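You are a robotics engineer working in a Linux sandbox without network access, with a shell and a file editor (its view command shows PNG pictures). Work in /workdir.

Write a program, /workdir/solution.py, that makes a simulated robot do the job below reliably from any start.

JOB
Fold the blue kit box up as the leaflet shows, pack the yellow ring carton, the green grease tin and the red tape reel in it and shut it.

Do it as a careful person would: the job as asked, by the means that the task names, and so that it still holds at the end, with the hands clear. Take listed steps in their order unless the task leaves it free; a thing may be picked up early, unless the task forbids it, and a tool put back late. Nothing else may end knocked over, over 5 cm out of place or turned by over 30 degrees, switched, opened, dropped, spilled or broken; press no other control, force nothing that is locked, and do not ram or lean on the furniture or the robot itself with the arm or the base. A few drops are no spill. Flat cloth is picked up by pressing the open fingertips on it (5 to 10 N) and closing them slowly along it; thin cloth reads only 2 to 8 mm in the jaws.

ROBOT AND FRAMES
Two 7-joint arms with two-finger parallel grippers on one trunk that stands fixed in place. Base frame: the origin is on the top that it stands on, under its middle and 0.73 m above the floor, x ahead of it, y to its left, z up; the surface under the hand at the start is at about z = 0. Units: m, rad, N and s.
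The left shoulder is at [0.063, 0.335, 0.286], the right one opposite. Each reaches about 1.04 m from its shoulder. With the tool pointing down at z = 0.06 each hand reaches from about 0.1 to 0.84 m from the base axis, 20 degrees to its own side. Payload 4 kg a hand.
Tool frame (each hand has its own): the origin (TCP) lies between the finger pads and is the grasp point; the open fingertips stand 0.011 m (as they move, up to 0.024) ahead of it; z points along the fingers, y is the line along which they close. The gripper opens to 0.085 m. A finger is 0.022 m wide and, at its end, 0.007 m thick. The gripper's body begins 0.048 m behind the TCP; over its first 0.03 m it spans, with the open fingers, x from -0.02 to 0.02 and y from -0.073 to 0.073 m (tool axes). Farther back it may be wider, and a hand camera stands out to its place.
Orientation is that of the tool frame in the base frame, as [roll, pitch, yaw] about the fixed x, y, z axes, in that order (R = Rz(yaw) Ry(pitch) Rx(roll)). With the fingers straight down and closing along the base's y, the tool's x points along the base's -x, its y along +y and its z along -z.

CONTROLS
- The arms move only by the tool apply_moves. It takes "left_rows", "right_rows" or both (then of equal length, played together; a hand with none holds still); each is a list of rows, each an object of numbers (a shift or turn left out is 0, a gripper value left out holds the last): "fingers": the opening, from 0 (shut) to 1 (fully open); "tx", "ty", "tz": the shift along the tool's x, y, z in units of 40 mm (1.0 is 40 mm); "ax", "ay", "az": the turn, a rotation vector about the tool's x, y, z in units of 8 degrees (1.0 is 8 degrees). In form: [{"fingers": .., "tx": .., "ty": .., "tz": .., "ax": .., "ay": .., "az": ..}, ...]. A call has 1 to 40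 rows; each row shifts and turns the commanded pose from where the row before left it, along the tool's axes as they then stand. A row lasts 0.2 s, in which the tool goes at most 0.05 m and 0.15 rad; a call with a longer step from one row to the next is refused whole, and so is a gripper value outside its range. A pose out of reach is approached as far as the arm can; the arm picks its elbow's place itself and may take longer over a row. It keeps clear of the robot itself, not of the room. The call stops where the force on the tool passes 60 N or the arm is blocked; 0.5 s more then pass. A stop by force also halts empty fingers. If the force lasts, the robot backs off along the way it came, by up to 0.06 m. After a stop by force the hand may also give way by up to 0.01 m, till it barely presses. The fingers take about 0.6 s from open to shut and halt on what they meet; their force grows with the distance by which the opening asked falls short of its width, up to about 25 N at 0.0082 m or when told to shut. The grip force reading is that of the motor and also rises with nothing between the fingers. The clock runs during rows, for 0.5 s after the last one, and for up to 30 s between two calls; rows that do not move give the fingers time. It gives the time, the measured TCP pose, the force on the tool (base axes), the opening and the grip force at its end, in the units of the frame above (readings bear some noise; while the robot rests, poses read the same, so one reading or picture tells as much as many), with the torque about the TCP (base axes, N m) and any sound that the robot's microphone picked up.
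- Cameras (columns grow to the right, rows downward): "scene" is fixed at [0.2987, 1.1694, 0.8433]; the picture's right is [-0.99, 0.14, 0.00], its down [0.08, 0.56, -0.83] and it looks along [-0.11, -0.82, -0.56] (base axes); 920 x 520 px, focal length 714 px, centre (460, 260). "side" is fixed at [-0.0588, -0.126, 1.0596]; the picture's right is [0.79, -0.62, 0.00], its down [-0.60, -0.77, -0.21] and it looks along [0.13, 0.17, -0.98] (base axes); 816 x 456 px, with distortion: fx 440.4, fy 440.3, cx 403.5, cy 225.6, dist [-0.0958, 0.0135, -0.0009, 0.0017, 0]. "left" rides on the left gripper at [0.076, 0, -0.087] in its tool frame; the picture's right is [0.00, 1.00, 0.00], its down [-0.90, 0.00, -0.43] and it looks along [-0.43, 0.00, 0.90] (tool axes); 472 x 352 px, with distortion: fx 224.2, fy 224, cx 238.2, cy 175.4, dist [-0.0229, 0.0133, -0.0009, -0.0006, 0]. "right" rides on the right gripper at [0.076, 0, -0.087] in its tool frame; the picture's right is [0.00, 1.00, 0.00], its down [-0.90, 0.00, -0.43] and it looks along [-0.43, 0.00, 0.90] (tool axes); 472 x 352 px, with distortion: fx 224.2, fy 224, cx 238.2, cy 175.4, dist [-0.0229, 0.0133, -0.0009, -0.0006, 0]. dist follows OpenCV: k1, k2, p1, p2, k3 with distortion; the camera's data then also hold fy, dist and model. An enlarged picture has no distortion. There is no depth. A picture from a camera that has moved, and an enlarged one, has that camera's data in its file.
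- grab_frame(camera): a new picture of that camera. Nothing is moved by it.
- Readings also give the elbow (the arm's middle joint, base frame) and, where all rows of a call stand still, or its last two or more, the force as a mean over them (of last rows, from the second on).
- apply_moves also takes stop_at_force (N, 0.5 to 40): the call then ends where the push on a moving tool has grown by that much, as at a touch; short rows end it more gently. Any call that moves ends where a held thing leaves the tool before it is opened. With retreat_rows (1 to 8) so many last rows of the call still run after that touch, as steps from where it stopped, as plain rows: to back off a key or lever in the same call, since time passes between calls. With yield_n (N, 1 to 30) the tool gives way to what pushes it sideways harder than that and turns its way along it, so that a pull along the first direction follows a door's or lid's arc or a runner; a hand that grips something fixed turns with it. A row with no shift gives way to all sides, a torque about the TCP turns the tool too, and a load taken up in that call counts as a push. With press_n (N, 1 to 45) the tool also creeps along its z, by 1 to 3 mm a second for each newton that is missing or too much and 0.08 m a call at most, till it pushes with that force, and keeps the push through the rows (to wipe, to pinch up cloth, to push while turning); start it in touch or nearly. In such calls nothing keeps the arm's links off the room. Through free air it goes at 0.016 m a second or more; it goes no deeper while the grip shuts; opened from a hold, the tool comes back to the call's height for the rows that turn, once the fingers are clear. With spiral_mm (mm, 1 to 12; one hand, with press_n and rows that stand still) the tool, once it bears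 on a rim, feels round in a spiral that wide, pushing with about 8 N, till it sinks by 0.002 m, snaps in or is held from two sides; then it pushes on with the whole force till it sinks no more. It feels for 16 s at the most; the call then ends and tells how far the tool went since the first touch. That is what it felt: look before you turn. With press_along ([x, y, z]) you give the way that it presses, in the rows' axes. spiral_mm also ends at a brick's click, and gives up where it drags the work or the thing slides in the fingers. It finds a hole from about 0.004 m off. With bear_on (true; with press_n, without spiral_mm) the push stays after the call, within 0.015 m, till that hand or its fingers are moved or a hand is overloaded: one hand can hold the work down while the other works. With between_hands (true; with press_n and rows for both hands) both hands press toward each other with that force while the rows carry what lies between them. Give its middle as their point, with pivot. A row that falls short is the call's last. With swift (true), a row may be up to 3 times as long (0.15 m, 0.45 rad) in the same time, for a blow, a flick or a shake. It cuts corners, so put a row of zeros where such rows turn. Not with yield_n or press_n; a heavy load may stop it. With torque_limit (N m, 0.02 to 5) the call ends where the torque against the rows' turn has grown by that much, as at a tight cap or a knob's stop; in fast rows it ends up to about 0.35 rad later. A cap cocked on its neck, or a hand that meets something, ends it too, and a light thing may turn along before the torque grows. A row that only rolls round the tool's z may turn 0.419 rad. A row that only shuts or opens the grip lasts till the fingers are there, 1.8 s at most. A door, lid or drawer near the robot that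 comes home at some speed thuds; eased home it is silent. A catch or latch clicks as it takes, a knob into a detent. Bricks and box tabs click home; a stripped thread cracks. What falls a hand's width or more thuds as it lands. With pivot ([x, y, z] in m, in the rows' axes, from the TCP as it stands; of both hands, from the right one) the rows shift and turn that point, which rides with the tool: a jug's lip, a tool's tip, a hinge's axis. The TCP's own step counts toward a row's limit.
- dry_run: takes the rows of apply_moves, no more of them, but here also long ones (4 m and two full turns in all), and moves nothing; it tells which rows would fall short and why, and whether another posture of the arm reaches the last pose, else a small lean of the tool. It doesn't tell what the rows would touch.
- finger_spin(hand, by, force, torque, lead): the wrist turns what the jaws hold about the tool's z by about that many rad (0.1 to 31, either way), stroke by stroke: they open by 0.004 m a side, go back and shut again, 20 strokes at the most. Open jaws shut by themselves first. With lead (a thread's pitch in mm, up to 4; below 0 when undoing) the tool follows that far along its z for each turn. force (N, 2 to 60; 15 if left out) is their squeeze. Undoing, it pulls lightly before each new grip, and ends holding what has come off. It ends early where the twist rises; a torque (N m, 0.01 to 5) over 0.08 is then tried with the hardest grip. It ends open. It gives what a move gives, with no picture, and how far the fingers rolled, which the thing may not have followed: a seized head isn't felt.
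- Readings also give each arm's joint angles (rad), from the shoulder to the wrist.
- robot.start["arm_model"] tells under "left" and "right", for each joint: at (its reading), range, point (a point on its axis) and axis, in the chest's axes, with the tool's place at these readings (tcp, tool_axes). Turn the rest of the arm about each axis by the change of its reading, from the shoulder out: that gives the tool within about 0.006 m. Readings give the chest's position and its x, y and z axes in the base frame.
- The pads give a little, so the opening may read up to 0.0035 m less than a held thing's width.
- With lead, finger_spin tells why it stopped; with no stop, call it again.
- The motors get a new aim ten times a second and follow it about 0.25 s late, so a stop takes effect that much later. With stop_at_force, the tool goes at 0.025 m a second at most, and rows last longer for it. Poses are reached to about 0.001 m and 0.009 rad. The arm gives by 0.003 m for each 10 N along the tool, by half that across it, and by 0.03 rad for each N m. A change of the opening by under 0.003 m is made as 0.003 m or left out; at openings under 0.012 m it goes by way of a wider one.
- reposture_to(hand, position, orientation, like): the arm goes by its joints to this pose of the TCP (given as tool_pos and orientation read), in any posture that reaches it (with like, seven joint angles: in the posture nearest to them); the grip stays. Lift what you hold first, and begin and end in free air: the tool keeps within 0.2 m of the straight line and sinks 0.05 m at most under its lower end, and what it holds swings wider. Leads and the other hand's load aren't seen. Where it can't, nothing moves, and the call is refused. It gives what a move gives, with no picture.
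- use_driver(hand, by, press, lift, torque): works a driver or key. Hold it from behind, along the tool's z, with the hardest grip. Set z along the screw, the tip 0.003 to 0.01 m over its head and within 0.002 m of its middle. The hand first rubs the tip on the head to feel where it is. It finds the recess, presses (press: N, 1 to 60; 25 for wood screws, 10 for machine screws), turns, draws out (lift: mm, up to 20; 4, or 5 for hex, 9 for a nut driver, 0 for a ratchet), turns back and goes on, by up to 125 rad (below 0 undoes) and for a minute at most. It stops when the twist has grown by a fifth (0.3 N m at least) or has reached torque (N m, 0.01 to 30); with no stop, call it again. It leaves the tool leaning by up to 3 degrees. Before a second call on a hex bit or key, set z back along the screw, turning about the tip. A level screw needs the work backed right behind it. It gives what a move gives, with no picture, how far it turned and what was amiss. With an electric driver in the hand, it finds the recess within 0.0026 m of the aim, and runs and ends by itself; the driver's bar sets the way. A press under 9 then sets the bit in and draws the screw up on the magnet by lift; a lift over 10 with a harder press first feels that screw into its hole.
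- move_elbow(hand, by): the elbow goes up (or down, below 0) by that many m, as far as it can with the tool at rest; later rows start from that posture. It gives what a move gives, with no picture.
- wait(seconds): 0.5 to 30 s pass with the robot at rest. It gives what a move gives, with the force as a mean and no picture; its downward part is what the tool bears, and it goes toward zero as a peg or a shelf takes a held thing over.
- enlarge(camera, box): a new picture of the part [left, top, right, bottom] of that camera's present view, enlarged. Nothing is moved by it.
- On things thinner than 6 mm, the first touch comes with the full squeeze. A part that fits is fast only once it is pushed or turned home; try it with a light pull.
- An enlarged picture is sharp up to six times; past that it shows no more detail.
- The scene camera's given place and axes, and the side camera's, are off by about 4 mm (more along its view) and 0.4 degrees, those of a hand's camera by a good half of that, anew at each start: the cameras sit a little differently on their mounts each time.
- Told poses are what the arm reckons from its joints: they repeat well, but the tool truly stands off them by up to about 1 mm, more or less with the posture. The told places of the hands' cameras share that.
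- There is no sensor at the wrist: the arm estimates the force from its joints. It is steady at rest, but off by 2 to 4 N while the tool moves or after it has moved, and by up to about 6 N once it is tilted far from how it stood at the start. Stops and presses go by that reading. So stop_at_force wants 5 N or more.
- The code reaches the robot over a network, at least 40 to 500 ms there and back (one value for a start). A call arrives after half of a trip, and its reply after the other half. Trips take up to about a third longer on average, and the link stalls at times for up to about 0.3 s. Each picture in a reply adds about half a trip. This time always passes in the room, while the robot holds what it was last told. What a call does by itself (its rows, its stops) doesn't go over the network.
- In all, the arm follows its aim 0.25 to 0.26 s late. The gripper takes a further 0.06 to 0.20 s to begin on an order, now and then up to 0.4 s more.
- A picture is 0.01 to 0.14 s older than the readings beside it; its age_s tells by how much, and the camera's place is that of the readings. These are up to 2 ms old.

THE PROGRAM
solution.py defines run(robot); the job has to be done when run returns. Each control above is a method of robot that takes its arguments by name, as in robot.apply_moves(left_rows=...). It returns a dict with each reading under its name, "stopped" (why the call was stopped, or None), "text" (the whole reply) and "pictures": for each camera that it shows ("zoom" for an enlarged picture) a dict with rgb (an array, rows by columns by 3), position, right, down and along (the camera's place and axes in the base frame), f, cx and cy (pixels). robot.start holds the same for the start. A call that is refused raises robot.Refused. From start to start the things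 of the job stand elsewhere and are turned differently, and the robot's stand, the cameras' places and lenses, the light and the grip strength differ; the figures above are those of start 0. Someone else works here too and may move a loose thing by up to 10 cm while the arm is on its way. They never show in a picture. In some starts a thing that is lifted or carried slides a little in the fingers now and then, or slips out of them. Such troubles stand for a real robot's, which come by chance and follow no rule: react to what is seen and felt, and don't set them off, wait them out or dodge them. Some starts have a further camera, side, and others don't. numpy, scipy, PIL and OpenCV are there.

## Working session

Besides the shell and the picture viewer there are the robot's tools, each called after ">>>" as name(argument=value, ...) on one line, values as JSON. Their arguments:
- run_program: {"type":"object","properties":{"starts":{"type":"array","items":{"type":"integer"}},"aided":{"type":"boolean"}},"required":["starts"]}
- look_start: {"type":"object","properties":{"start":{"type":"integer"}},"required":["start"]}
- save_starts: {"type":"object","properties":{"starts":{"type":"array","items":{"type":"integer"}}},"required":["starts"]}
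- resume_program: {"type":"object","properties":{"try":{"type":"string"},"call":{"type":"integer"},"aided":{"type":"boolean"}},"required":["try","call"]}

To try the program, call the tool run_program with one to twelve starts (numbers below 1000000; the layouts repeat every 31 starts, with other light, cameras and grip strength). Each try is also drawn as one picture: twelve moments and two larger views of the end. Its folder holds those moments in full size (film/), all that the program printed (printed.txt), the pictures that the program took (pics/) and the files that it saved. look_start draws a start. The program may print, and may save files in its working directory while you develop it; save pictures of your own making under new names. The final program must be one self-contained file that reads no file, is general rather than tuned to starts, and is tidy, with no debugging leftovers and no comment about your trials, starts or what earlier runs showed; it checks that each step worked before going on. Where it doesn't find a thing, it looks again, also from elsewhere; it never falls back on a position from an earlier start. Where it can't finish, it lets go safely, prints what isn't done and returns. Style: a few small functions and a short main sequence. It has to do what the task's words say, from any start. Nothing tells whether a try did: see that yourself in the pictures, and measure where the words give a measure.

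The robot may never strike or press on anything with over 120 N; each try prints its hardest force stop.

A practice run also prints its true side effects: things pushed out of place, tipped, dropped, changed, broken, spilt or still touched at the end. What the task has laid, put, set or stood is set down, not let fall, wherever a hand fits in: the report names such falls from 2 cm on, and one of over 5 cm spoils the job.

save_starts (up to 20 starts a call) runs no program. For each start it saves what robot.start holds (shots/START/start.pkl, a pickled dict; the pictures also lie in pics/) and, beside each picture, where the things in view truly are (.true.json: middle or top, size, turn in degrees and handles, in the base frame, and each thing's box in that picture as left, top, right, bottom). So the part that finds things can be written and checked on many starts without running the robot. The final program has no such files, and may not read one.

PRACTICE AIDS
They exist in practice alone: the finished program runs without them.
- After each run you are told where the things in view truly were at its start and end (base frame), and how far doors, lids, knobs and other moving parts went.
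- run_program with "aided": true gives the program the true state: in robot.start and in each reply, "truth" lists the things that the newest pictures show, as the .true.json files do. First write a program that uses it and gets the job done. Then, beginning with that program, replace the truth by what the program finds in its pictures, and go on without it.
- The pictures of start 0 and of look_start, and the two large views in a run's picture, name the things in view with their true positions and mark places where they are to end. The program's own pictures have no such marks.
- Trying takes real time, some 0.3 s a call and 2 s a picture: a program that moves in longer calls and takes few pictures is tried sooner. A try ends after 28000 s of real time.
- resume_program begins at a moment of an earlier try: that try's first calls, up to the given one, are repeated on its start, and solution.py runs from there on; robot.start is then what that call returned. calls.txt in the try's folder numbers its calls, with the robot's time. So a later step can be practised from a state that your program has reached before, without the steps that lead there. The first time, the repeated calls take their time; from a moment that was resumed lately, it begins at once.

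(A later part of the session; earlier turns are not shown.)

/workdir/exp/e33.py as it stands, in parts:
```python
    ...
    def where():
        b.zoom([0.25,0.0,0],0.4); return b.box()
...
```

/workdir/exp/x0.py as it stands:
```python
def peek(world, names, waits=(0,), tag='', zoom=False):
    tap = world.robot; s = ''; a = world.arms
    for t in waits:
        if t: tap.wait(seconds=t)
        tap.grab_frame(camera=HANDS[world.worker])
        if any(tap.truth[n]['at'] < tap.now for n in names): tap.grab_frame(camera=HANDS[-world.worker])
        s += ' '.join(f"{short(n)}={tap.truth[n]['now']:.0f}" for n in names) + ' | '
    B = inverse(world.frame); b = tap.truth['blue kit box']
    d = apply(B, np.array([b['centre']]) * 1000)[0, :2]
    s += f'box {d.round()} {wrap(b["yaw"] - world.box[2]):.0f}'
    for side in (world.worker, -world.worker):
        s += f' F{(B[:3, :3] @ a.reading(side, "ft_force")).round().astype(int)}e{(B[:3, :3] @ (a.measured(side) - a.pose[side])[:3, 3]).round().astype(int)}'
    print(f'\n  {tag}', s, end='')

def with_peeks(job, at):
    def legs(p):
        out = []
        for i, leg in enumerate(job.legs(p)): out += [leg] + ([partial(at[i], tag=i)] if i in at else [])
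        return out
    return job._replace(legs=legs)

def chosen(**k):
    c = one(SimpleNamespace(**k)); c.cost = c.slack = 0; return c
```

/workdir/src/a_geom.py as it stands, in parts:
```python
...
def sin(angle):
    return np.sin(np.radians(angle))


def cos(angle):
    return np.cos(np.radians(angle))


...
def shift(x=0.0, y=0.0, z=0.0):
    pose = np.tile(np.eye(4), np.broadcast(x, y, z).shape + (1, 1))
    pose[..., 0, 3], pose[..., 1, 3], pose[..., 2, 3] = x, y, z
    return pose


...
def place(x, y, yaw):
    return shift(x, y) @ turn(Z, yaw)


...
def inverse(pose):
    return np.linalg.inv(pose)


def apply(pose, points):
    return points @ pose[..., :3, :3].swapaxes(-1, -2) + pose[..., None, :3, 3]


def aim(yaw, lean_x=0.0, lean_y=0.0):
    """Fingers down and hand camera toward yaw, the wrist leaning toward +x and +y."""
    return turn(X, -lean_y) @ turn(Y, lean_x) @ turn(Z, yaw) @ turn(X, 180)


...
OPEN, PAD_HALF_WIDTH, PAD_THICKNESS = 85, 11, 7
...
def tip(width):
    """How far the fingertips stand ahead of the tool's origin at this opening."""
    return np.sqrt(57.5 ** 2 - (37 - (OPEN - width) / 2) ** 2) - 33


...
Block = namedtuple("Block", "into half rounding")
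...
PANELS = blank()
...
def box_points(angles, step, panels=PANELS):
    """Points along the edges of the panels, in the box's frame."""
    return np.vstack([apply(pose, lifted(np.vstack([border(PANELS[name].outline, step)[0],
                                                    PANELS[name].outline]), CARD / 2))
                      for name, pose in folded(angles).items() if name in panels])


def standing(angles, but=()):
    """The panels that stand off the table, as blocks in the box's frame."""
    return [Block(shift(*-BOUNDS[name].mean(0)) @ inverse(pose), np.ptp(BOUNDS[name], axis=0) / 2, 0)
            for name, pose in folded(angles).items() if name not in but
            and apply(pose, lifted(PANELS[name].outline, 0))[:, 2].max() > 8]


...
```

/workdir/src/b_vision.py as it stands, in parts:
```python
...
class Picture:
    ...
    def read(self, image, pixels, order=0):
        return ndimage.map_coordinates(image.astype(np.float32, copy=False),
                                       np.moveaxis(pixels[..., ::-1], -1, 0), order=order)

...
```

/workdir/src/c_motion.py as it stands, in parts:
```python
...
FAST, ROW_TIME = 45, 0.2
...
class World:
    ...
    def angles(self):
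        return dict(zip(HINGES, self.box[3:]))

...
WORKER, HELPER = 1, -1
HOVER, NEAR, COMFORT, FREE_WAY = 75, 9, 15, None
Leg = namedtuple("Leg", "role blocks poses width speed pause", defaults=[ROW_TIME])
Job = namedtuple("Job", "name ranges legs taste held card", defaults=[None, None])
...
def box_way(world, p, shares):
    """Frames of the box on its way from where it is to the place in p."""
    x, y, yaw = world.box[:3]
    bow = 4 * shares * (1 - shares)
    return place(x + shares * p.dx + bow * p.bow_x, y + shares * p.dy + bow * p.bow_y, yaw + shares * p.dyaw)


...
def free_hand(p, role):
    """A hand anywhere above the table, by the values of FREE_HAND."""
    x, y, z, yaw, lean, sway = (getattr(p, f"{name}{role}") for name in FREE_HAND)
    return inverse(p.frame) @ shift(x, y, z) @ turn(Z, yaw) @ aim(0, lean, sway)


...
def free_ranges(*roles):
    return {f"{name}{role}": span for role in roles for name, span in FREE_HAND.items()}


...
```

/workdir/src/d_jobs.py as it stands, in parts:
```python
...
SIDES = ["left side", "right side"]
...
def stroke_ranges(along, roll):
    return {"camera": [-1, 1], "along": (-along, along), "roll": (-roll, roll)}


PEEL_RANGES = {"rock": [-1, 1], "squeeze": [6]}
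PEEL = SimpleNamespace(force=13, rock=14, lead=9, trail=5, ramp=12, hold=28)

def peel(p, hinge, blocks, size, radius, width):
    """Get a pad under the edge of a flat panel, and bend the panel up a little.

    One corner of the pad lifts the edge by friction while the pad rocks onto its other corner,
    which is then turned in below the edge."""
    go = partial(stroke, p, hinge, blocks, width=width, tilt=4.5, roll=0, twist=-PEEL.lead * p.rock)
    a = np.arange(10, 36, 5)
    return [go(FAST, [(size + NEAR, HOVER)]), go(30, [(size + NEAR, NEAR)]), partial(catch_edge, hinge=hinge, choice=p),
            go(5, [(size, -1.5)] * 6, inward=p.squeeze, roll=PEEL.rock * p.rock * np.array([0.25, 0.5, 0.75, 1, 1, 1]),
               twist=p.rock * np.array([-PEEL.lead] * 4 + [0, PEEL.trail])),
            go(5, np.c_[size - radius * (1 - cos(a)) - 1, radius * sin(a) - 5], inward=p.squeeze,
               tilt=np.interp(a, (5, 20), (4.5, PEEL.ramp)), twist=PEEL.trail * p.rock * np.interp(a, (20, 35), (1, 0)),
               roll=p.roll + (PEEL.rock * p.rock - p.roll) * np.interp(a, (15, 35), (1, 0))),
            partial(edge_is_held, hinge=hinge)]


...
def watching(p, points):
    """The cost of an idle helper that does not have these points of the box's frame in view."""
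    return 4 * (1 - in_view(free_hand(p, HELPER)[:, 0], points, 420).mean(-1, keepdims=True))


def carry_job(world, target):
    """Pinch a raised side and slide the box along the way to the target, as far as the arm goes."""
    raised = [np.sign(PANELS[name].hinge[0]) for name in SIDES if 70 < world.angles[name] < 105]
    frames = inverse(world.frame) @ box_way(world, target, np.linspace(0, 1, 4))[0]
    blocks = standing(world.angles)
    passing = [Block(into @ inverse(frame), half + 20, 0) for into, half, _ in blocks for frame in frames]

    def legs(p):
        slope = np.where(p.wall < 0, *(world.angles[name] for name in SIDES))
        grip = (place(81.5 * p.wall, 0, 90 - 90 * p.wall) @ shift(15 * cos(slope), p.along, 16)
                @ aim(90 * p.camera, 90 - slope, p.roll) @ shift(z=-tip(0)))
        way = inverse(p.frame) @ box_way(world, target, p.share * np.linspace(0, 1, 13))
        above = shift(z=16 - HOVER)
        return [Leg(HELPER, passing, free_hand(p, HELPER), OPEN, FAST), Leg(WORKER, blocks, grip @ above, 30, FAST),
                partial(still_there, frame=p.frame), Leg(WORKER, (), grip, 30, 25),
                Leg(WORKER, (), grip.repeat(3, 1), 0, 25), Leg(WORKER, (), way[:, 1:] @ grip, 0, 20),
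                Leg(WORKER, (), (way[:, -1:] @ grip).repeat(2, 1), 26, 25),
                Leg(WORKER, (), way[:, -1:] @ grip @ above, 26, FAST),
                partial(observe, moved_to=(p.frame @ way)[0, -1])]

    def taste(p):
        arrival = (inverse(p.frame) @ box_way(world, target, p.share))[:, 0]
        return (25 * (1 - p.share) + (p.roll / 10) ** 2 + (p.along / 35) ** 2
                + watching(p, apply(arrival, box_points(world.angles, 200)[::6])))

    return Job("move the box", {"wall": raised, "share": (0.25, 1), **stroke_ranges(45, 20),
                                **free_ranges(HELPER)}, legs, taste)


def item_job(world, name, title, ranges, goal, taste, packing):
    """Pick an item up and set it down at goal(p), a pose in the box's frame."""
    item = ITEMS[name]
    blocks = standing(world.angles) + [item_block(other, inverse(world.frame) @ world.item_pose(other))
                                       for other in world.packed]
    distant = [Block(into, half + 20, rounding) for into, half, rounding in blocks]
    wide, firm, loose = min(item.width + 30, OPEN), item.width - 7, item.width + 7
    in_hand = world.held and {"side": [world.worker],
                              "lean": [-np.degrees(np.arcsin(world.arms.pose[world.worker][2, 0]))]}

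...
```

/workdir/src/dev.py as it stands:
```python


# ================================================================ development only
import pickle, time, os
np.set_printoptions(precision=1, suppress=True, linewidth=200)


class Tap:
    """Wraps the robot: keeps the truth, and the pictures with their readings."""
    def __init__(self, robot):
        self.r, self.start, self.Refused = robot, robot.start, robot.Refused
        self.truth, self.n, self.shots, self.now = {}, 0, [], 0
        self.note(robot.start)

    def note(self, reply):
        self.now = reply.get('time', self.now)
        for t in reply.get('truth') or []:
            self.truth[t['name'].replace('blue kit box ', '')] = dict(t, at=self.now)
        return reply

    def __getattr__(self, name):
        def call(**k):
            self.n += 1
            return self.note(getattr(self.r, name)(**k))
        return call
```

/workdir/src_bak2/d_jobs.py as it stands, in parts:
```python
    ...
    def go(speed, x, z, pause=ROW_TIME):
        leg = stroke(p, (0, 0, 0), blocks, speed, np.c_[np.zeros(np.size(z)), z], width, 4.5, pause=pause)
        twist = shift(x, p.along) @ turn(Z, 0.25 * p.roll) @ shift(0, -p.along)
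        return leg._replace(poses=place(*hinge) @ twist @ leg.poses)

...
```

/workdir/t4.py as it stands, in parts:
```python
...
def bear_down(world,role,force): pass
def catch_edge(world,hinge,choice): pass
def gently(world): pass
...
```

>>> resume_program(try="069_start14", call=20, aided=true)

```text
start 14: the program ran to its end; ended at 72 s after 41 calls; force stops 0; side effects: none; picture: runs/083_start14/film.png
truly, at the start (base frame, m): blue kit box middle [0.15, -0.143, 0.002], turned 176.0 degrees; yellow ring carton middle [0.14, 0.153, 0.009], turned -41.0 degrees; blue kit box inside top [0.15, -0.144, 0.003], turned 176.0 degrees; green grease tin middle [0.098, -0.57, 0.009], turned 134.0 degrees; red tape reel middle [-0.002, -0.47, 0.009], turned -51.0 degrees; leaflet middle [0.445, -0.283, 0.133], turned -97.0 degrees; blue kit box left lid wing middle [0.229, -0.348, 0.002], turned to 0.0 degrees (shut 90.0, open 0.0); blue kit box left front ear middle [0.257, -0.047, 0.002], turned to 0.0 degrees (shut 90.0, open 0.0); blue kit box lid flap middle [0.132, -0.431, 0.002], turned to 0.0 degrees (shut 90.0, open 0.0); blue kit box left back ear middle [0.244, -0.249, 0.002], turned to 0.0 degrees (shut 90.0, open 0.0); blue kit box left side middle [0.251, -0.149, 0.002], turned to 0.0 degrees (shut 90.0, open 0.0); blue kit box lid middle [0.138, -0.339, 0.002], turned to 0.0 degrees (shut 90.0, open 0.0)
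truly, at the end (base frame, m): blue kit box middle [0.145, -0.143, 0.002], turned 175.0 degrees; yellow ring carton middle [0.14, 0.153, 0.009], turned -41.0 degrees; blue kit box inside top [0.145, -0.145, 0.003], turned 175.0 degrees; green grease tin middle [0.098, -0.57, 0.009], turned 134.0 degrees; red tape reel middle [-0.002, -0.47, 0.009], turned -51.0 degrees; blue kit box left side middle [0.228, -0.15, 0.021], turned to 85.7 degrees (shut 90.0, open 0.0); blue kit box front wall middle [0.154, -0.042, 0.002], turned to 0.3 degrees (shut 90.0, open 0.0); blue kit box wall top middle [0.156, -0.019, 0.002], turned to -0.0 degrees (shut 90.0, open 0.0); blue kit box left back ear middle [0.233, -0.247, 0.02], turned to -36.0 degrees (shut 90.0, open 0.0); blue kit box inner wall middle [0.158, 0.003, 0.002], turned to -0.0 degrees (shut 90.0, open 0.0); blue kit box left front ear middle [0.251, -0.054, 0.02], turned to -36.0 degrees (shut 90.0, open 0.0); blue kit box right front ear middle [0.054, -0.032, 0.002], turned to 0.4 degrees (shut 90.0, open 0.0); blue kit box right side middle [0.045, -0.134, 0.002], turned to 0.1 degrees (shut 90.0, open 0.0); blue kit box back wall middle [0.137, -0.244, 0.002], turned to -0.0 degrees (shut 90.0, open 0.0); blue kit box left lid wing middle [0.219, -0.35, 0.002], turned to -0.0 degrees (shut 90.0, open 0.0); blue kit box right back ear middle [0.036, -0.234, 0.002], turned to 0.1 degrees (shut 90.0, open 0.0)
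truly, parts that move: blue kit box left lid wing turns from 90 (shut) to 0 (open) degrees: 0 at the start, 0 to 0 on the way, -0 at the end; blue kit box left front ear turns from 90 (shut) to 0 (open) degrees: 0 at the start, -36 to 0.1 on the way, -36 at the end; blue kit box lid flap turns from 90 (shut) to 0 (open) degrees: 0 at the start, 0 to 0 on the way, 0 at the end; blue kit box left back ear turns from 90 (shut) to 0 (open) degrees: 0 at the start, -36 to 0 on the way, -36 at the end; blue kit box left side turns from 90 (shut) to 0 (open) degrees: 0 at the start, 0 to 85.7 on the way, 85.7 at the end; blue kit box lid turns from 90 (shut) to 0 (open) degrees: 0 at the start, 0 to 0 on the way, 0 at the end; blue kit box front wall turns from 90 (shut) to 0 (open) degrees: -0 at the start, -0 to 0.4 on the way, 0.3 at the end; blue kit box wall top turns from 90 (shut) to 0 (open) degrees: 0 at the start, 0 to 0 on the way, -0 at the end
{'side': -1, 'hold_x': 17, 'hold_y': -64, 'hold_yaw': 69, 'hold_lean': -30, 'hold_sway': 8, 'camera': -1, 'along': -6, 'roll': 5, 'rock': 1, 'squeeze': 6}
[20 28s] left side R53/-1
a0.0 z8.9 m-8.9,-8.9 pen-7.6,-11.0 F-1,-1,1 H1,4,28 d0.0
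a-0.0 z0.3 m-0.3,-0.4 pen0.3,-3.1 F13,-3,4 H1,4,28 d-1.0
a3.6 z0.2 m-0.4,2.3 pen1.4,-2.0 F11,-4,3 H-0,3,28 d-2.0
a6.7 z-0.1 m-0.6,4.7 pen1.2,-2.1 F10,-4,1 H-1,3,28 d-3.0
a6.1 z-0.0 m-1.1,4.2 pen0.8,0.7 F11,-4,2 H-1,3,28 d-3.0
a6.1 z0.2 m-1.3,4.0 pen-0.8,0.8 F9,-3,2 H-1,3,28 d-3.0
a8.9 z2.0 m-1.5,4.0 pen-1.4,0.7 F11,-2,-4 H-1,3,28 d-4.0
a12.5 z4.7 m-1.6,3.8 pen-0.9,1.2 F12,-5,-4 H-2,3,28 d-4.0
a16.4 z7.4 m-0.9,3.6 pen-0.6,1.6 F9,-3,-5 H-2,2,27 d-4.0
a22.0 z11.3 m-0.4,3.4 pen0.0,1.7 F9,-3,-4 H-2,3,28 d-4.0
a33.7 z18.0 m2.0,3.9 pen0.6,1.1 F9,-1,-2 H-2,2,28 d-5.0
a83.0 z30.3 m7.8,9.7 pen0.5,1.0 F5,2,0 H-2,2,28 d-5.0 > ls=86 mv3 
end 71s cpu 7
```

>>> resume_program(try="069_start5", call=205, aided=true)

```text
start 5: the program ran to its end; ended at 527 s after 34 calls; force stops 0; side effects: kit box lid is still touched; picture: runs/084_start5/film.png
truly, at the start (base frame, m): blue kit box middle [0.328, -0.334, 0.002], turned -166.0 degrees; yellow ring carton middle [0.131, -0.06, 0.009], turned 167.0 degrees; blue kit box inside top [0.328, -0.336, 0.003], turned -166.0 degrees; green grease tin middle [0.609, -0.382, 0.009], turned -56.0 degrees; red tape reel middle [0.568, -0.585, 0.009], turned -146.0 degrees; leaflet middle [0.443, -0.052, 0.133], turned -57.0 degrees; blue kit box lid middle [0.375, -0.526, 0.002], turned to 0.0 degrees (shut 90.0, open 0.0); blue kit box lid flap middle [0.397, -0.615, 0.002], turned to 0.0 degrees (shut 90.0, open 0.0); blue kit box left lid wing middle [0.465, -0.506, 0.002], turned to 0.0 degrees (shut 90.0, open 0.0); blue kit box inner wall middle [0.292, -0.192, 0.002], turned to 0.0 degrees (shut 90.0, open 0.0); blue kit box left front ear middle [0.401, -0.211, 0.002], turned to 0.0 degrees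 (shut 90.0, open 0.0); blue kit box right lid wing middle [0.286, -0.55, 0.002], turned to 0.0 degrees (shut 90.0, open 0.0); blue kit box back wall middle [0.352, -0.433, 0.002], turned to -0.0 degrees (shut 90.0, open 0.0); blue kit box wall top middle [0.298, -0.214, 0.002], turned to 0.0 degrees (shut 90.0, open 0.0); blue kit box left back ear middle [0.45, -0.408, 0.002], turned to 0.0 degrees (shut 90.0, open 0.0); blue kit box front wall middle [0.303, -0.236, 0.002], turned to -0.0 degrees (shut 90.0, open 0.0)
truly, at the end (base frame, m): blue kit box middle [0.337, -0.351, 0.002], turned -166.0 degrees; yellow ring carton middle [0.131, -0.06, 0.009], turned 167.0 degrees; green grease tin middle [0.609, -0.382, 0.009], turned -56.0 degrees; red tape reel middle [0.568, -0.585, 0.009], turned -146.0 degrees; blue kit box left lid wing middle [0.474, -0.523, 0.002], turned to -0.0 degrees (shut 90.0, open 0.0); blue kit box lid middle [0.384, -0.543, 0.001], turned to 0.1 degrees (shut 90.0, open 0.0); blue kit box back wall middle [0.361, -0.449, 0.002], turned to -0.1 degrees (shut 90.0, open 0.0); blue kit box right back ear middle [0.298, -0.442, 0.021], turned to 88.8 degrees (shut 90.0, open 0.0); blue kit box right lid wing middle [0.296, -0.567, 0.002], turned to 0.3 degrees (shut 90.0, open 0.0); blue kit box left back ear middle [0.413, -0.413, 0.021], turned to 88.9 degrees (shut 90.0, open 0.0); blue kit box lid flap middle [0.406, -0.631, 0.002], turned to 0.0 degrees (shut 90.0, open 0.0); blue kit box right side middle [0.258, -0.371, 0.021], turned to 89.6 degrees (shut 90.0, open 0.0); blue kit box left side middle [0.416, -0.331, 0.021], turned to 89.6 degrees (shut 90.0, open 0.0); blue kit box inner wall middle [0.319, -0.279, 0.021],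 turned to 85.4 degrees (shut 90.0, open 0.0); blue kit box wall top middle [0.318, -0.275, 0.04], turned to 93.5 degrees (shut 90.0, open 0.0); blue kit box front wall middle [0.317, -0.272, 0.021], turned to 89.3 degrees (shut 90.0, open 0.0)
truly, parts that move: blue kit box lid turns from 90 (shut) to 0 (open) degrees: 0 at the start, -0.2 to 0.1 on the way, 0.1 at the end; blue kit box lid flap turns from 90 (shut) to 0 (open) degrees: 0 at the start, 0 to 0 on the way, 0 at the end; blue kit box left lid wing turns from 90 (shut) to 0 (open) degrees: 0 at the start, 0 to 10.8 on the way, -0 at the end; blue kit box inner wall turns from 90 (shut) to 0 (open) degrees: 0 at the start, 0 to 85.4 on the way, 85.4 at the end; blue kit box left front ear turns from 90 (shut) to 0 (open) degrees: 0 at the start, 0 to 0 on the way, 0 at the end; blue kit box right lid wing turns from 90 (shut) to 0 (open) degrees: 0 at the start, 0 to 0.3 on the way, 0.3 at the end; blue kit box back wall turns from 90 (shut) to 0 (open) degrees: -0 at the start, -0.1 to 0.2 on the way, -0.1 at the end; blue kit box wall top turns from 90 (shut) to 0 (open) degrees: 0 at the start, 0 to 93.6 on the way, 93.5 at the end
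{'side': -1, 'hold_x': 36, 'hold_y': 164, 'hold_yaw': -57, 'hold_lean': 30, 'hold_sway': -18, 'camera': -1, 'along': 25, 'roll': 0, 'rock': -1, 'squeeze': 6}
[205 488s] left lid wing R10/8
a0.1 z8.6 m-8.5,-8.6 pen-10.1,-13.8 F-2,1,-3 H1,9,22 d-0.0
a0.0 z0.1 m-0.1,-0.3 pen1.8,-1.4 F12,-1,4 H-1,5,22 d1.2
a4.4 z-0.0 m-0.1,2.4 pen0.7,-2.5 F9,-2,2 H-1,4,22 d-2.0
a7.8 z0.2 m-1.2,4.0 pen1.1,-2.0 F10,-1,4 H-1,4,22 d-2.0
a0.3 z0.0 m-5.1,0.1 pen0.7,0.8 F10,-1,1 H-1,4,22 d-2.0
a0.3 z-0.1 m-5.0,0.3 pen-0.7,1.1 F11,-1,2 H-1,4,22 d-2.0
a3.8 z1.8 m-4.9,0.2 pen-3.0,-1.5 F13,-2,0 H-1,3,22 d-5.6
a6.6 z3.1 m-4.8,0.4 pen-2.7,-1.1 F11,-2,-1 H-2,3,21 d-5.8
a9.3 z5.7 m-4.7,-0.8 pen-0.9,0.7 F10,-3,-1 H-2,2,21 d-4.8
a10.8 z7.6 m-4.4,-1.9 pen0.6,1.5 F11,-3,-3 H-2,2,21 d-4.8
a-0.0 z12.1 m-12.1,-12.2 pen12.1,11.9 F1,-2,2 H-2,2,21 d-4.8 the edge has slipped off the pad
end 526s cpu 2
```

>>> resume_program(try="069_start15", call=24, aided=true)

```text
start 15: the program crashed; ended at 42 s after 0 calls; force stops 0; side effects: none; picture: runs/085_start15/film.png
truly, at the start (base frame, m): blue kit box middle [0.182, 0.123, 0.002], turned -177.0 degrees; yellow ring carton middle [0.303, 0.365, 0.009], turned -122.0 degrees; blue kit box inside top [0.182, 0.122, 0.003], turned -177.0 degrees; green grease tin middle [0.04, -0.179, 0.009], turned -93.0 degrees; red tape reel middle [0.27, -0.253, 0.009], turned -14.0 degrees; leaflet middle [0.524, 0.071, 0.133], turned -88.0 degrees; blue kit box left lid wing middle [0.283, -0.072, 0.002], turned to 0.0 degrees (shut 90.0, open 0.0); blue kit box left back ear middle [0.287, 0.027, 0.002], turned to 0.0 degrees (shut 90.0, open 0.0); blue kit box left front ear middle [0.279, 0.23, 0.002], turned to 0.0 degrees (shut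 90.0, open 0.0); blue kit box lid middle [0.191, -0.074, 0.002], turned to 0.0 degrees (shut 90.0, open 0.0); blue kit box lid flap middle [0.195, -0.165, 0.002], turned to 0.0 degrees (shut 90.0, open 0.0); blue kit box left side middle [0.283, 0.128, 0.002], turned to 0.0 degrees (shut 90.0, open 0.0); blue kit box back wall middle [0.187, 0.022, 0.002], turned to -0.0 degrees (shut 90.0, open 0.0); blue kit box inner wall middle [0.176, 0.27, 0.002], turned to 0.0 degrees (shut 90.0, open 0.0); blue kit box wall top middle [0.177, 0.247, 0.002], turned to 0.0 degrees (shut 90.0, open 0.0); blue kit box front wall middle [0.178, 0.224, 0.002], turned to -0.0 degrees (shut 90.0, open 0.0)
truly, at the end (base frame, m): blue kit box middle [0.182, 0.123, 0.002], turned -177.0 degrees; yellow ring carton middle [0.303, 0.365, 0.009], turned -122.0 degrees; blue kit box inside top [0.182, 0.122, 0.003], turned -177.0 degrees; green grease tin middle [0.04, -0.179, 0.009], turned -93.0 degrees; red tape reel middle [0.27, -0.253, 0.009], turned -14.0 degrees; blue kit box left lid wing middle [0.283, -0.072, 0.002], turned to 0.0 degrees (shut 90.0, open 0.0); blue kit box lid flap middle [0.195, -0.165, 0.002], turned to 0.0 degrees (shut 90.0, open 0.0); blue kit box lid middle [0.191, -0.074, 0.002], turned to 0.0 degrees (shut 90.0, open 0.0); blue kit box front wall middle [0.178, 0.224, 0.002], turned to -0.0 degrees (shut 90.0, open 0.0); blue kit box wall top middle [0.177, 0.247, 0.002], turned to 0.0 degrees (shut 90.0, open 0.0); blue kit box left side middle [0.283, 0.128, 0.002], turned to 0.0 degrees (shut 90.0, open 0.0); blue kit box left back ear middle [0.287, 0.027, 0.002], turned to 0.0 degrees (shut 90.0, open 0.0); blue kit box inner wall middle [0.176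, 0.27, 0.002], turned to 0.0 degrees (shut 90.0, open 0.0); blue kit box right side middle [0.081, 0.119, 0.002], turned to 0.0 degrees (shut 90.0, open 0.0); blue kit box left front ear middle [0.279, 0.23, 0.002], turned to 0.0 degrees (shut 90.0, open 0.0); blue kit box right front ear middle [0.077, 0.221, 0.002], turned to 0.0 degrees (shut 90.0, open 0.0)
truly, parts that move: blue kit box left lid wing turns from 90 (shut) to 0 (open) degrees: 0 at the start, 0 to 0 on the way, 0 at the end; blue kit box left back ear turns from 90 (shut) to 0 (open) degrees: 0 at the start, 0 to 0 on the way, 0 at the end; blue kit box left front ear turns from 90 (shut) to 0 (open) degrees: 0 at the start, 0 to 0 on the way, 0 at the end; blue kit box lid turns from 90 (shut) to 0 (open) degrees: 0 at the start, 0 to 0 on the way, 0 at the end; blue kit box lid flap turns from 90 (shut) to 0 (open) degrees: 0 at the start, 0 to 0 on the way, 0 at the end; blue kit box left side turns from 90 (shut) to 0 (open) degrees: 0 at the start, 0 to 0 on the way, 0 at the end; blue kit box back wall turns from 90 (shut) to 0 (open) degrees: -0 at the start, -0 to -0 on the way, -0 at the end; blue kit box inner wall turns from 90 (shut) to 0 (open) degrees: 0 at the start, 0 to 0 on the way, 0 at the end
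end 42s cpu 2
Traceback (most recent call last):
  File "solution.py", line 1930, in run
    try: run0(tap)
         ~~~~^^^^^
  File "solution.py", line 1992, in run0
    c = plan(world, job, effort=2); cam = c.camera[0, 0]; end = c.rock[0, 0]
                                          ^^^^^^^^
AttributeError: 'NoneType' object has no attribute 'camera'
```

>>> resume_program(try="069_start11", call=103, aided=true)

```text
start 11: the program crashed; ended at 222 s after 0 calls; force stops 0; side effects: none; picture: runs/086_start11/film.png
truly, at the start (base frame, m): blue kit box middle [0.229, 0.183, 0.002], turned 165.0 degrees; yellow ring carton middle [0.18, 0.537, 0.009], turned 111.0 degrees; blue kit box inside top [0.229, 0.181, 0.003], turned 165.0 degrees; green grease tin middle [0.291, -0.16, 0.009], turned -126.0 degrees; red tape reel middle [0.099, -0.174, 0.009], turned 41.0 degrees; blue kit box left back ear middle [0.3, 0.059, 0.002], turned to 0.0 degrees (shut 90.0, open 0.0); blue kit box left lid wing middle [0.266, -0.034, 0.002], turned to 0.0 degrees (shut 90.0, open 0.0); blue kit box left side middle [0.327, 0.156, 0.002], turned to 0.0 degrees (shut 90.0, open 0.0); leaflet middle [0.503, 0.247, 0.133], turned -87.0 degrees; blue kit box back wall middle [0.203, 0.085, 0.002], turned to -0.0 degrees (shut 90.0, open 0.0); blue kit box lid middle [0.178, -0.007, 0.002], turned to 0.0 degrees (shut 90.0, open 0.0); blue kit box left front ear middle [0.354, 0.255, 0.002], turned to 0.0 degrees (shut 90.0, open 0.0); blue kit box lid flap middle [0.154, -0.096, 0.002], turned to 0.0 degrees (shut 90.0, open 0.0); blue kit box inner wall middle [0.268, 0.324, 0.002], turned to 0.0 degrees (shut 90.0, open 0.0); blue kit box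 wall top middle [0.262, 0.303, 0.002], turned to 0.0 degrees (shut 90.0, open 0.0); blue kit box right lid wing middle [0.089, 0.014, 0.002], turned to 0.0 degrees (shut 90.0, open 0.0)
truly, at the end (base frame, m): blue kit box middle [0.3, 0.067, 0.002], turned -168.0 degrees; yellow ring carton middle [0.18, 0.537, 0.009], turned 111.0 degrees; blue kit box inside top [0.3, 0.065, 0.003], turned -168.0 degrees; green grease tin middle [0.346, 0.504, 0.009], turned 78.0 degrees; red tape reel middle [0.099, -0.174, 0.009], turned 41.0 degrees; blue kit box left side middle [0.38, 0.084, 0.021], turned to 88.3 degrees (shut 90.0, open 0.0); blue kit box left back ear middle [0.411, -0.009, 0.021], turned to -29.5 degrees (shut 90.0, open 0.0); blue kit box left front ear middle [0.371, 0.183, 0.021], turned to -29.5 degrees (shut 90.0, open 0.0); blue kit box back wall middle [0.321, -0.032, 0.002], turned to -0.0 degrees (shut 90.0, open 0.0); blue kit box front wall middle [0.279, 0.166, 0.002], turned to 0.1 degrees (shut 90.0, open 0.0); blue kit box wall top middle [0.274, 0.188, 0.002], turned to 0.0 degrees (shut 90.0, open 0.0); blue kit box lid middle [0.341, -0.126, 0.002], turned to 0.0 degrees (shut 90.0, open 0.0); blue kit box inner wall middle [0.269, 0.21, 0.002], turned to -0.0 degrees (shut 90.0, open 0.0); leaflet middle [0.503, 0.247, 0.133], turned -87.0 degrees; blue kit box left lid wing middle [0.431, -0.11, 0.002], turned to 0.0 degrees (shut 90.0, open 0.0); blue kit box right side middle [0.201, 0.046, 0.002], turned to 0.4 degrees (shut 90.0, open 0.0)
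truly, parts that move: blue kit box left back ear turns from 90 (shut) to 0 (open) degrees: 0 at the start, -29.5 to 0 on the way, -29.5 at the end; blue kit box left lid wing turns from 90 (shut) to 0 (open) degrees: 0 at the start, 0 to 0 on the way, 0 at the end; blue kit box left side turns from 90 (shut) to 0 (open) degrees: 0 at the start, 0 to 88.3 on the way, 88.3 at the end; blue kit box back wall turns from 90 (shut) to 0 (open) degrees: -0 at the start, -0 to -0 on the way, -0 at the end; blue kit box lid turns from 90 (shut) to 0 (open) degrees: 0 at the start, 0 to 0 on the way, 0 at the end; blue kit box left front ear turns from 90 (shut) to 0 (open) degrees: 0 at the start, -29.5 to 0 on the way, -29.5 at the end; blue kit box lid flap turns from 90 (shut) to 0 (open) degrees: 0 at the start, 0 to 0 on the way, 0 at the end; blue kit box inner wall turns from 90 (shut) to 0 (open) degrees: 0 at the start, 0 to 0 on the way, -0 at the end
end 221s cpu 2
Traceback (most recent call last):
  File "solution.py", line 1930, in run
    try: run0(tap)
         ~~~~^^^^^
  File "solution.py", line 1992, in run0
    c = plan(world, job, effort=2); cam = c.camera[0, 0]; end = c.rock[0, 0]
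                                          ^^^^^^^^
AttributeError: 'NoneType' object has no attribute 'camera'
```

```bash
cd /workdir && grep -ln "drag" exp/*.py; python - <<'E'
s=open('src/d_jobs.py').read()
a=s.index('def carry_job'); b=s.index('def item_job')
new='''def carry_job(world, target):
    """Slide the box along the way to the target, as far as the arm goes.

    It is pinched by a raised side, or, while it lies flat, dragged by both fingertips."""
    raised = [np.sign(PANELS[name].hinge[0]) for name in SIDES if 70 < world.angles[name] < 105]
    frames = inverse(world.frame) @ box_way(world, target, np.linspace(0, 1, 4))[0]
    blocks = standing(world.angles)
    passing = [Block(into @ inverse(frame), half + 20, 0) for into, half, _ in blocks for frame in frames]
    wide, shut, high = (28, 0, 0) if raised else (70, 70, 6)

    def legs(p):
        if raised:
            slope = np.where(p.wall < 0, *(world.angles[name] for name in SIDES))
            grip = (place(81.5 * p.wall, 0, 90 - 90 * p.wall) @ shift(15 * cos(slope), p.along, 16)
                    @ aim(90 * p.camera, 90 - slope, p.roll) @ shift(z=-tip(0)))
        else:
            grip = (place(p.x, p.y, p.yaw) @ shift(z=PAD_HALF_WIDTH * abs(sin(p.roll)) - 1) @ aim(0, p.roll)
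                    @ shift(z=-tip(wide)))
        way = inverse(p.frame) @ box_way(world, target, p.share * np.linspace(0, 1, 13))
        near, above = shift(z=high) @ grip, shift(z=HOVER - 16 * bool(raised)) @ grip
        return [Leg(HELPER, passing, free_hand(p, HELPER), OPEN, FAST), Leg(WORKER, blocks, above, wide, FAST),
                partial(still_there, frame=p.frame), Leg(WORKER, (), near, wide, 25),
                Leg(WORKER, (), grip.repeat(3, 1), shut, 4), Leg(WORKER, (), way[:, 1:] @ grip, shut, 20),
                Leg(WORKER, (), (way[:, -1:] @ near).repeat(2, 1), wide, 25),
                Leg(WORKER, (), way[:, -1:] @ above, wide, FAST), partial(observe, moved_to=(p.frame @ way)[0, -1])]

    def taste(p):
        arrival = (inverse(p.frame) @ box_way(world, target, p.share))[:, 0]
        off_middle = p.along if raised else np.hypot(p.x, p.y - 40) / 2
        return (25 * (1 - p.share) + (p.roll / 10) ** 2 + (off_middle / 35) ** 2
                + watching(p, apply(arrival, box_points(world.angles, 200)[::6])))

    ranges = ({"wall": raised, **stroke_ranges(45, 20)} if raised else
              {"x": (-30, 30), "y": (-40, 220), "yaw": (-200, 200), "roll": (-25, 25)})
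    return Job("move the box", {"share": (0.25, 1), **ranges, **free_ranges(HELPER)}, legs, taste)


'''
s=s[:a]+new+s[b:]
s=s.replace('''go(5, [(size, -1.5)] * 6, inward=p.squeeze,''','''go(5, np.c_[[size] * 6, (-1.5, -1, 0, 1, 1.5, 1.5)], inward=p.squeeze + np.array([0, 0.5, 1, 1, 1.5, 1.5]),''')
s=s.replace('radius * (1 - cos(a)) - 1, radius * sin(a) - 5]','radius * (1 - cos(a)) - 1.5, radius * sin(a) - 4]')
s=s.replace('rock=14, lead=9','rock=12, lead=9').replace('force=13','force=14')
open('src/d_jobs.py','w').write(s)
s=open('t4.py').read()
s=s.replace('def catch_edge(world,hinge,choice): pass','def catch_edge(world,hinge,choice): pass')
open('t4.py','w').write(s)
E
(python t4.py 0 2 4 6 8 10 14 15 > /tmp/a.txt 2>&1 &) ; python t4.py 1 3 5 7 9 11 17 19 > /tmp/b.txt 2>&1; sleep 20; cat /tmp/a.txt /tmp/b.txt
```

```text
exp/e10.py
exp/e2.py
exp/e7.py
0 sim 186 cpu 50 ls:L18/-1 set:L8/15 move:R3/16[337, 402, 115] rs:L3/11 rfe:L1/6 lbe:R1/10 rbe:L6/15 lfe:L7/11 TROUBLE no way was found to fold the front wall
2 sim 493 cpu 49 set:L5/15 move:R6/17[246, 179, 138] ls:R4/14 move:R1/1[390, 214, 83] rs:L5/13 lbe:R1/14 rfe:L3/11 rbe:L4/8 lfe:R12/1 move:L1/16[339, 169, 107] fw:L2/4 llw:R7/3 move:L1/11[376, 223, 38] rlw:L3/11 move:L1/19[291, 201, 1] move:L1/15[223, 233, -18] lf:L3/5 raise:L3/15 pack:L8/9 pack:R4/9 pack:R4/9 shut:L17/0
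4 sim 519 cpu 60 move:L3/11[236, 53, -174] ls:L13/-0 set:R5/18 move:R2/9[380, -230, 140] rs:L3/11 rfe:L1/6 lfe:R2/15 lbe:R2/6 rbe:L2/10 fw:L7/3 llw:R6/9 move:R2/31[460, -209, 95] move:R0/30[463, -209, 95] rlw:L2/7 move:R1/31[518, -242, 55] move:R1/14[337, -258, 13] move:R0/15[281, -397, 2] lf:L2/13 move:R1/27[362, -202, 40] raise:L2/16 pack:L2/16 pack:R2/9 pack:R18/-2 move:L2/17[309, -190, 2] shut:L1/6
6 sim 494 cpu 86 set:L5/16 move:R2/13[260, 366, 153] ls:R4/12 move:L5/6[316, 471, 128] rs:L4/11 rfe:L2/15 lfe:L4/10 lbe:R4/10 rbe:L6/14 move:L1/18[324, 474, 132] fw:L2/0 llw:R10/0 move:L1/16[441, 606, 125] rlw:L2/3 move:L1/15[338, 570, 172] lf:R3/10 move:L14/18[299, 389, 173] move:L29/-1[295, 349, 172] move:R8/-1[291, 224, 172] raise:R3/15 pack:L1/16 pack:R3/8 pack:R4/14 shut:R3/9
8 sim 470 cpu 42 ls:L17/-1 set:L8/15 move:L6/-2[440, 371, 122] rs:L3/11 rfe:L1/15 rbe:L3/11 lfe:L3/11 lbe:R3/4 fw:L2/9 llw:R3/7 move:L1/17[483, 361, 67] rlw:L2/4 move:L1/21[492, 363, 132] lf:R2/13 move:L1/15[372, 237, 129] raise:R2/13 pack:L1/18 pack:L8/6 pack:R13/5 move:R7/0[319, 391, -174] shut:R3/14
10 sim 186 cpu 55 move:L5/16[141, 90, 40] rs:L16/2 move:R9/11[147, 53, 104] ls:R23/-1 lfe:R7/16 rfe:L7/14 move:R3/6[208, 250, 173] lbe:R5/15 move:L7/15[100, 162, 145] TROUBLE no way was found to fold the right back ear
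14 sim 505 cpu 52 ls:R44/-0 set:L5/16 move:L25/9[230, -42, 159] move:L33/-1[282, 25, 145] move:R8/2[387, 182, 98] rs:L3/11 rfe:L1/6 lbe:R2/17 lfe:R2/15 rbe:L3/7 fw:L3/9 move:R1/16[530, 199, 79] llw:R2/5 rlw:L4/2 move:L1/17[500, 252, 134] lf:R2/9 raise:L8/12 pack:L5/16 pack:R6/11 pack:R5/15 move:L1/7[357, 257, 167] shut:R3/15
15 sim 459 cpu 110 ls:L27/-1 set:L4/15 move:R4/15[301, 447, 122] rs:L3/12 rfe:L1/17 lbe:R2/10 lfe:L4/13 rbe:L9/14 move:L1/15[341, 445, 130] fw:L2/1 llw:R5/6 move:L1/17[488, 494, 103] move:L0/20[492, 485, 104] move:L0/20[494, 486, 103] rlw:L2/3 move:L1/30[442, 554, 148] lf:R3/13 move:L13/15[325, 358, 159] move:L27/8[308, 322, 163] move:R14/-1[280, 228, 163] raise:R2/15 pack:L1/17 pack:L15/0 pack:R2/13 TROUBLE no way was found to shut the lid
1 sim 376 cpu 94 move:L1/14[253, -304, -123] ls:L7/9 set:R4/28 move:L2/15[312, -402, -111] rs:R3/12 rbe:R2/5 lfe:L3/9 lbe:R3/12 rfe:R6/7 move:R1/15[353, -324, -142] move:R1/15[367, -334, -136] move:R1/15[372, -330, -133] fw:L8/2 move:R1/24[279, -430, -93] rlw:R3/13 move:R1/16[257, -509, -43] llw:L2/5 move:R2/18[263, -392, -101] lf:R3/14 raise:R2/15 TROUBLE no way was found to pack the ring carton
3 sim 417 cpu 30 ls:L4/11 rs:R10/-0 rbe:R1/6 lfe:L2/17 lbe:R3/12 rfe:L6/6 move:L2/11[399, -274, -136] fw:L1/15 llw:R7/7 rlw:R5/2 lf:R3/13 raise:R1/16 move:R1/22[414, -287, -125] pack:R16/1 pack:R1/13 pack:R1/15 move:R2/15[403, -281, -166] shut:R1/6
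5 sim 472 cpu 48 ls:R17/-1 set:R7/21 move:R2/16[364, -442, -125] rs:R3/12 rbe:R2/15 lbe:R2/9 lfe:L4/15 rfe:R5/15 move:R3/11[317, -327, -165] move:R2/6[339, -316, -157] fw:L1/5 llw:R12/14 move:R2/11[256, -325, -123] move:L2/19[243, -266, -127] rlw:R2/2 lf:R3/13 raise:R1/19 pack:R4/17 pack:R3/9 pack:R5/13 move:R3/15[326, -339, -163] shut:R2/6
7 sim 340 cpu 81 ls:L9/3 move:L0/24[302, -364, -90] rs:R4/5 rbe:R1/8 lbe:L2/15 lfe:L5/9 rfe:R5/8 set:R4/21 move:L1/16[339, -300, -153] move:L1/15[334, -315, -158] fw:L2/10 llw:R8/2 move:L1/15[261, -275, -127] move:L0/24[258, -274, -127] rlw:R2/3 lf:R3/13 raise:R1/16 TROUBLE no way was found to pack the ring carton
9 sim 310 cpu 67 ls:L4/13 rs:R5/10 rbe:R1/6 lfe:L2/9 lbe:R5/6 move:R1/15[357, -358, -91] rfe:R3/6 move:R1/26[438, -291, -116] fw:L2/1 llw:R20/1 move:R2/15[279, -334, -93] rlw:R2/8 lf:R3/13 raise:R3/11 TROUBLE no way was found to pack the ring carton
11 sim 503 cpu 54 set:R4/17 move:L3/16[208, 19, -132] ls:L4/5 move:L1/16[379, -153, 159] rs:L2/8 rfe:L1/5 lbe:R1/7 rbe:L2/7 move:L0/20[341, -217, 129] lfe:R2/13 fw:L3/5 move:R1/15[493, -252, 68] rlw:L2/3 move:R1/18[414, -364, 3] llw:L2/9 lf:L5/7 raise:R10/2 pack:L13/7 pack:R7/8 pack:L10/10 move:R4/12[302, -53, 2] shut:L2/15
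17 sim 176 cpu 52 move:L4/14[289, 456, 121] rs:L3/9 ls:R20/-1 rfe:L2/17 lbe:R4/7 rbe:L8/15 move:L1/11[288, 455, 163] lfe:L5/15 TROUBLE no way was found to fold the front wall
19 sim 363 cpu 66 move:R7/11[354, 139, 128] ls:R3/12 move:L2/16[421, 287, -165] rs:R3/11 rbe:R1/16 lfe:L2/15 lbe:L3/4 rfe:L5/13 move:L1/17[423, 281, -165] fw:L2/15 rlw:R3/7 move:R1/21[391, 281, -169] llw:L2/7 move:L1/16[383, 336, -162] lf:R3/13 move:L1/24[337, 248, -139] raise:R4/13 TROUBLE no way was found to pack the ring carton
```

```bash
cd /workdir && ./mk2 exp/r1.py exp/x0.py exp/x6.py exp/y1.py
```

```text
(no output)
```

>>> resume_program(try="069_start5", call=205, aided=true)

```text
start 5: the program ran to its end; ended at 542 s after 41 calls; force stops 0; side effects: none; picture: runs/087_start5/film.png
truly, at the start (base frame, m): blue kit box middle [0.328, -0.334, 0.002], turned -166.0 degrees; yellow ring carton middle [0.131, -0.06, 0.009], turned 167.0 degrees; blue kit box inside top [0.328, -0.336, 0.003], turned -166.0 degrees; green grease tin middle [0.609, -0.382, 0.009], turned -56.0 degrees; red tape reel middle [0.568, -0.585, 0.009], turned -146.0 degrees; leaflet middle [0.443, -0.052, 0.133], turned -57.0 degrees; blue kit box lid middle [0.375, -0.526, 0.002], turned to 0.0 degrees (shut 90.0, open 0.0); blue kit box lid flap middle [0.397, -0.615, 0.002], turned to 0.0 degrees (shut 90.0, open 0.0); blue kit box left lid wing middle [0.465, -0.506, 0.002], turned to 0.0 degrees (shut 90.0, open 0.0); blue kit box inner wall middle [0.292, -0.192, 0.002], turned to 0.0 degrees (shut 90.0, open 0.0); blue kit box left front ear middle [0.401, -0.211, 0.002], turned to 0.0 degrees (shut 90.0, open 0.0); blue kit box right lid wing middle [0.286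, -0.55, 0.002], turned to 0.0 degrees (shut 90.0, open 0.0); blue kit box back wall middle [0.352, -0.433, 0.002], turned to -0.0 degrees (shut 90.0, open 0.0); blue kit box wall top middle [0.298, -0.214, 0.002], turned to 0.0 degrees (shut 90.0, open 0.0); blue kit box left back ear middle [0.45, -0.408, 0.002], turned to 0.0 degrees (shut 90.0, open 0.0); blue kit box front wall middle [0.303, -0.236, 0.002], turned to -0.0 degrees (shut 90.0, open 0.0)
truly, at the end (base frame, m): blue kit box middle [0.335, -0.346, 0.002], turned -165.0 degrees; yellow ring carton middle [0.131, -0.06, 0.009], turned 167.0 degrees; green grease tin middle [0.609, -0.382, 0.009], turned -56.0 degrees; red tape reel middle [0.568, -0.585, 0.009], turned -146.0 degrees; blue kit box left lid wing middle [0.463, -0.519, 0.016], turned to 80.0 degrees (shut 90.0, open 0.0); blue kit box right back ear middle [0.298, -0.437, 0.021], turned to 88.7 degrees (shut 90.0, open 0.0); blue kit box lid middle [0.385, -0.537, 0.002], turned to 0.0 degrees (shut 90.0, open 0.0); blue kit box back wall middle [0.361, -0.444, 0.002], turned to -0.0 degrees (shut 90.0, open 0.0); blue kit box right lid wing middle [0.297, -0.562, 0.002], turned to 1.2 degrees (shut 90.0, open 0.0); blue kit box left back ear middle [0.413, -0.407, 0.021], turned to 88.9 degrees (shut 90.0, open 0.0); blue kit box lid flap middle [0.408, -0.625, 0.002], turned to 0.3 degrees (shut 90.0, open 0.0); blue kit box right side middle [0.256, -0.366, 0.021], turned to 89.6 degrees (shut 90.0, open 0.0); blue kit box left side middle [0.414, -0.325, 0.021], turned to 89.5 degrees (shut 90.0, open 0.0); blue kit box wall top middle [0.316, -0.27, 0.04], turned to 93.5 degrees (shut 90.0, open 0.0); blue kit box inner wall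 middle [0.317, -0.273, 0.021], turned to 85.4 degrees (shut 90.0, open 0.0); blue kit box front wall middle [0.315, -0.267, 0.021], turned to 89.2 degrees (shut 90.0, open 0.0)
truly, parts that move: blue kit box lid turns from 90 (shut) to 0 (open) degrees: 0 at the start, -0.2 to 0.2 on the way, 0 at the end; blue kit box lid flap turns from 90 (shut) to 0 (open) degrees: 0 at the start, 0 to 0.3 on the way, 0.3 at the end; blue kit box left lid wing turns from 90 (shut) to 0 (open) degrees: 0 at the start, 0 to 80 on the way, 80 at the end; blue kit box inner wall turns from 90 (shut) to 0 (open) degrees: 0 at the start, 0 to 85.4 on the way, 85.4 at the end; blue kit box left front ear turns from 90 (shut) to 0 (open) degrees: 0 at the start, 0 to 0 on the way, 0 at the end; blue kit box right lid wing turns from 90 (shut) to 0 (open) degrees: 0 at the start, 0 to 1.2 on the way, 1.2 at the end; blue kit box back wall turns from 90 (shut) to 0 (open) degrees: -0 at the start, -0.2 to 0.2 on the way, -0 at the end; blue kit box wall top turns from 90 (shut) to 0 (open) degrees: 0 at the start, 0 to 93.6 on the way, 93.5 at the end
{'side': -1, 'hold_x': 36, 'hold_y': 164, 'hold_yaw': -57, 'hold_lean': 30, 'hold_sway': -18, 'camera': -1, 'along': 25, 'roll': 0, 'rock': -1, 'squeeze': 6}
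[205 488s] left lid wing R10/8
a0.1 z8.2 m-8.2,-8.1 pen-10.7,-14.4 F-2,0,-3 H1,8,22 d0.0
a-0.0 z-0.1 m0.1,-0.1 pen1.2,-2.1 F13,-1,4 H-2,5,21 d-0.7
a4.5 z0.3 m-0.0,2.1 pen1.6,-1.7 F12,-1,1 H-3,4,19 d-3.9
a9.6 z1.0 m-0.4,4.1 pen1.4,-1.8 F11,-1,-1 H-4,3,19 d-5.1
a10.9 z1.9 m-0.6,3.9 pen1.4,1.5 F12,-2,-1 H-4,3,19 d-5.1
a11.0 z2.1 m-0.8,3.8 pen-0.1,1.7 F10,-3,-2 H-4,3,19 d-5.1
a10.8 z1.9 m-0.5,3.9 pen-2.4,-0.9 F11,-3,-2 H-4,2,20 d-8.7
a14.6 z4.2 m-0.9,3.5 pen-1.9,-0.3 F11,-3,-4 H-5,2,20 d-8.7
a14.6 z6.0 m-1.6,1.8 pen-1.7,-0.1 F11,-4,-5 H-5,2,20 d-8.7
a18.2 z8.4 m-1.0,1.2 pen-1.7,-0.7 F12,-4,-4 H-5,2,19 d-9.7
a33.6 z14.0 m3.1,3.0 pen-0.6,-0.7 F10,-3,0 H-5,2,19 d-9.7
a69.3 z22.8 m6.7,6.5 pen-0.7,-0.8 F6,0,3 H-5,2,19 d-9.7 > llw=80 mv2 
end 542s cpu 3
```

```bash
cd /workdir && ./mk2 exp/r1.py
```

```text
(no output)
```

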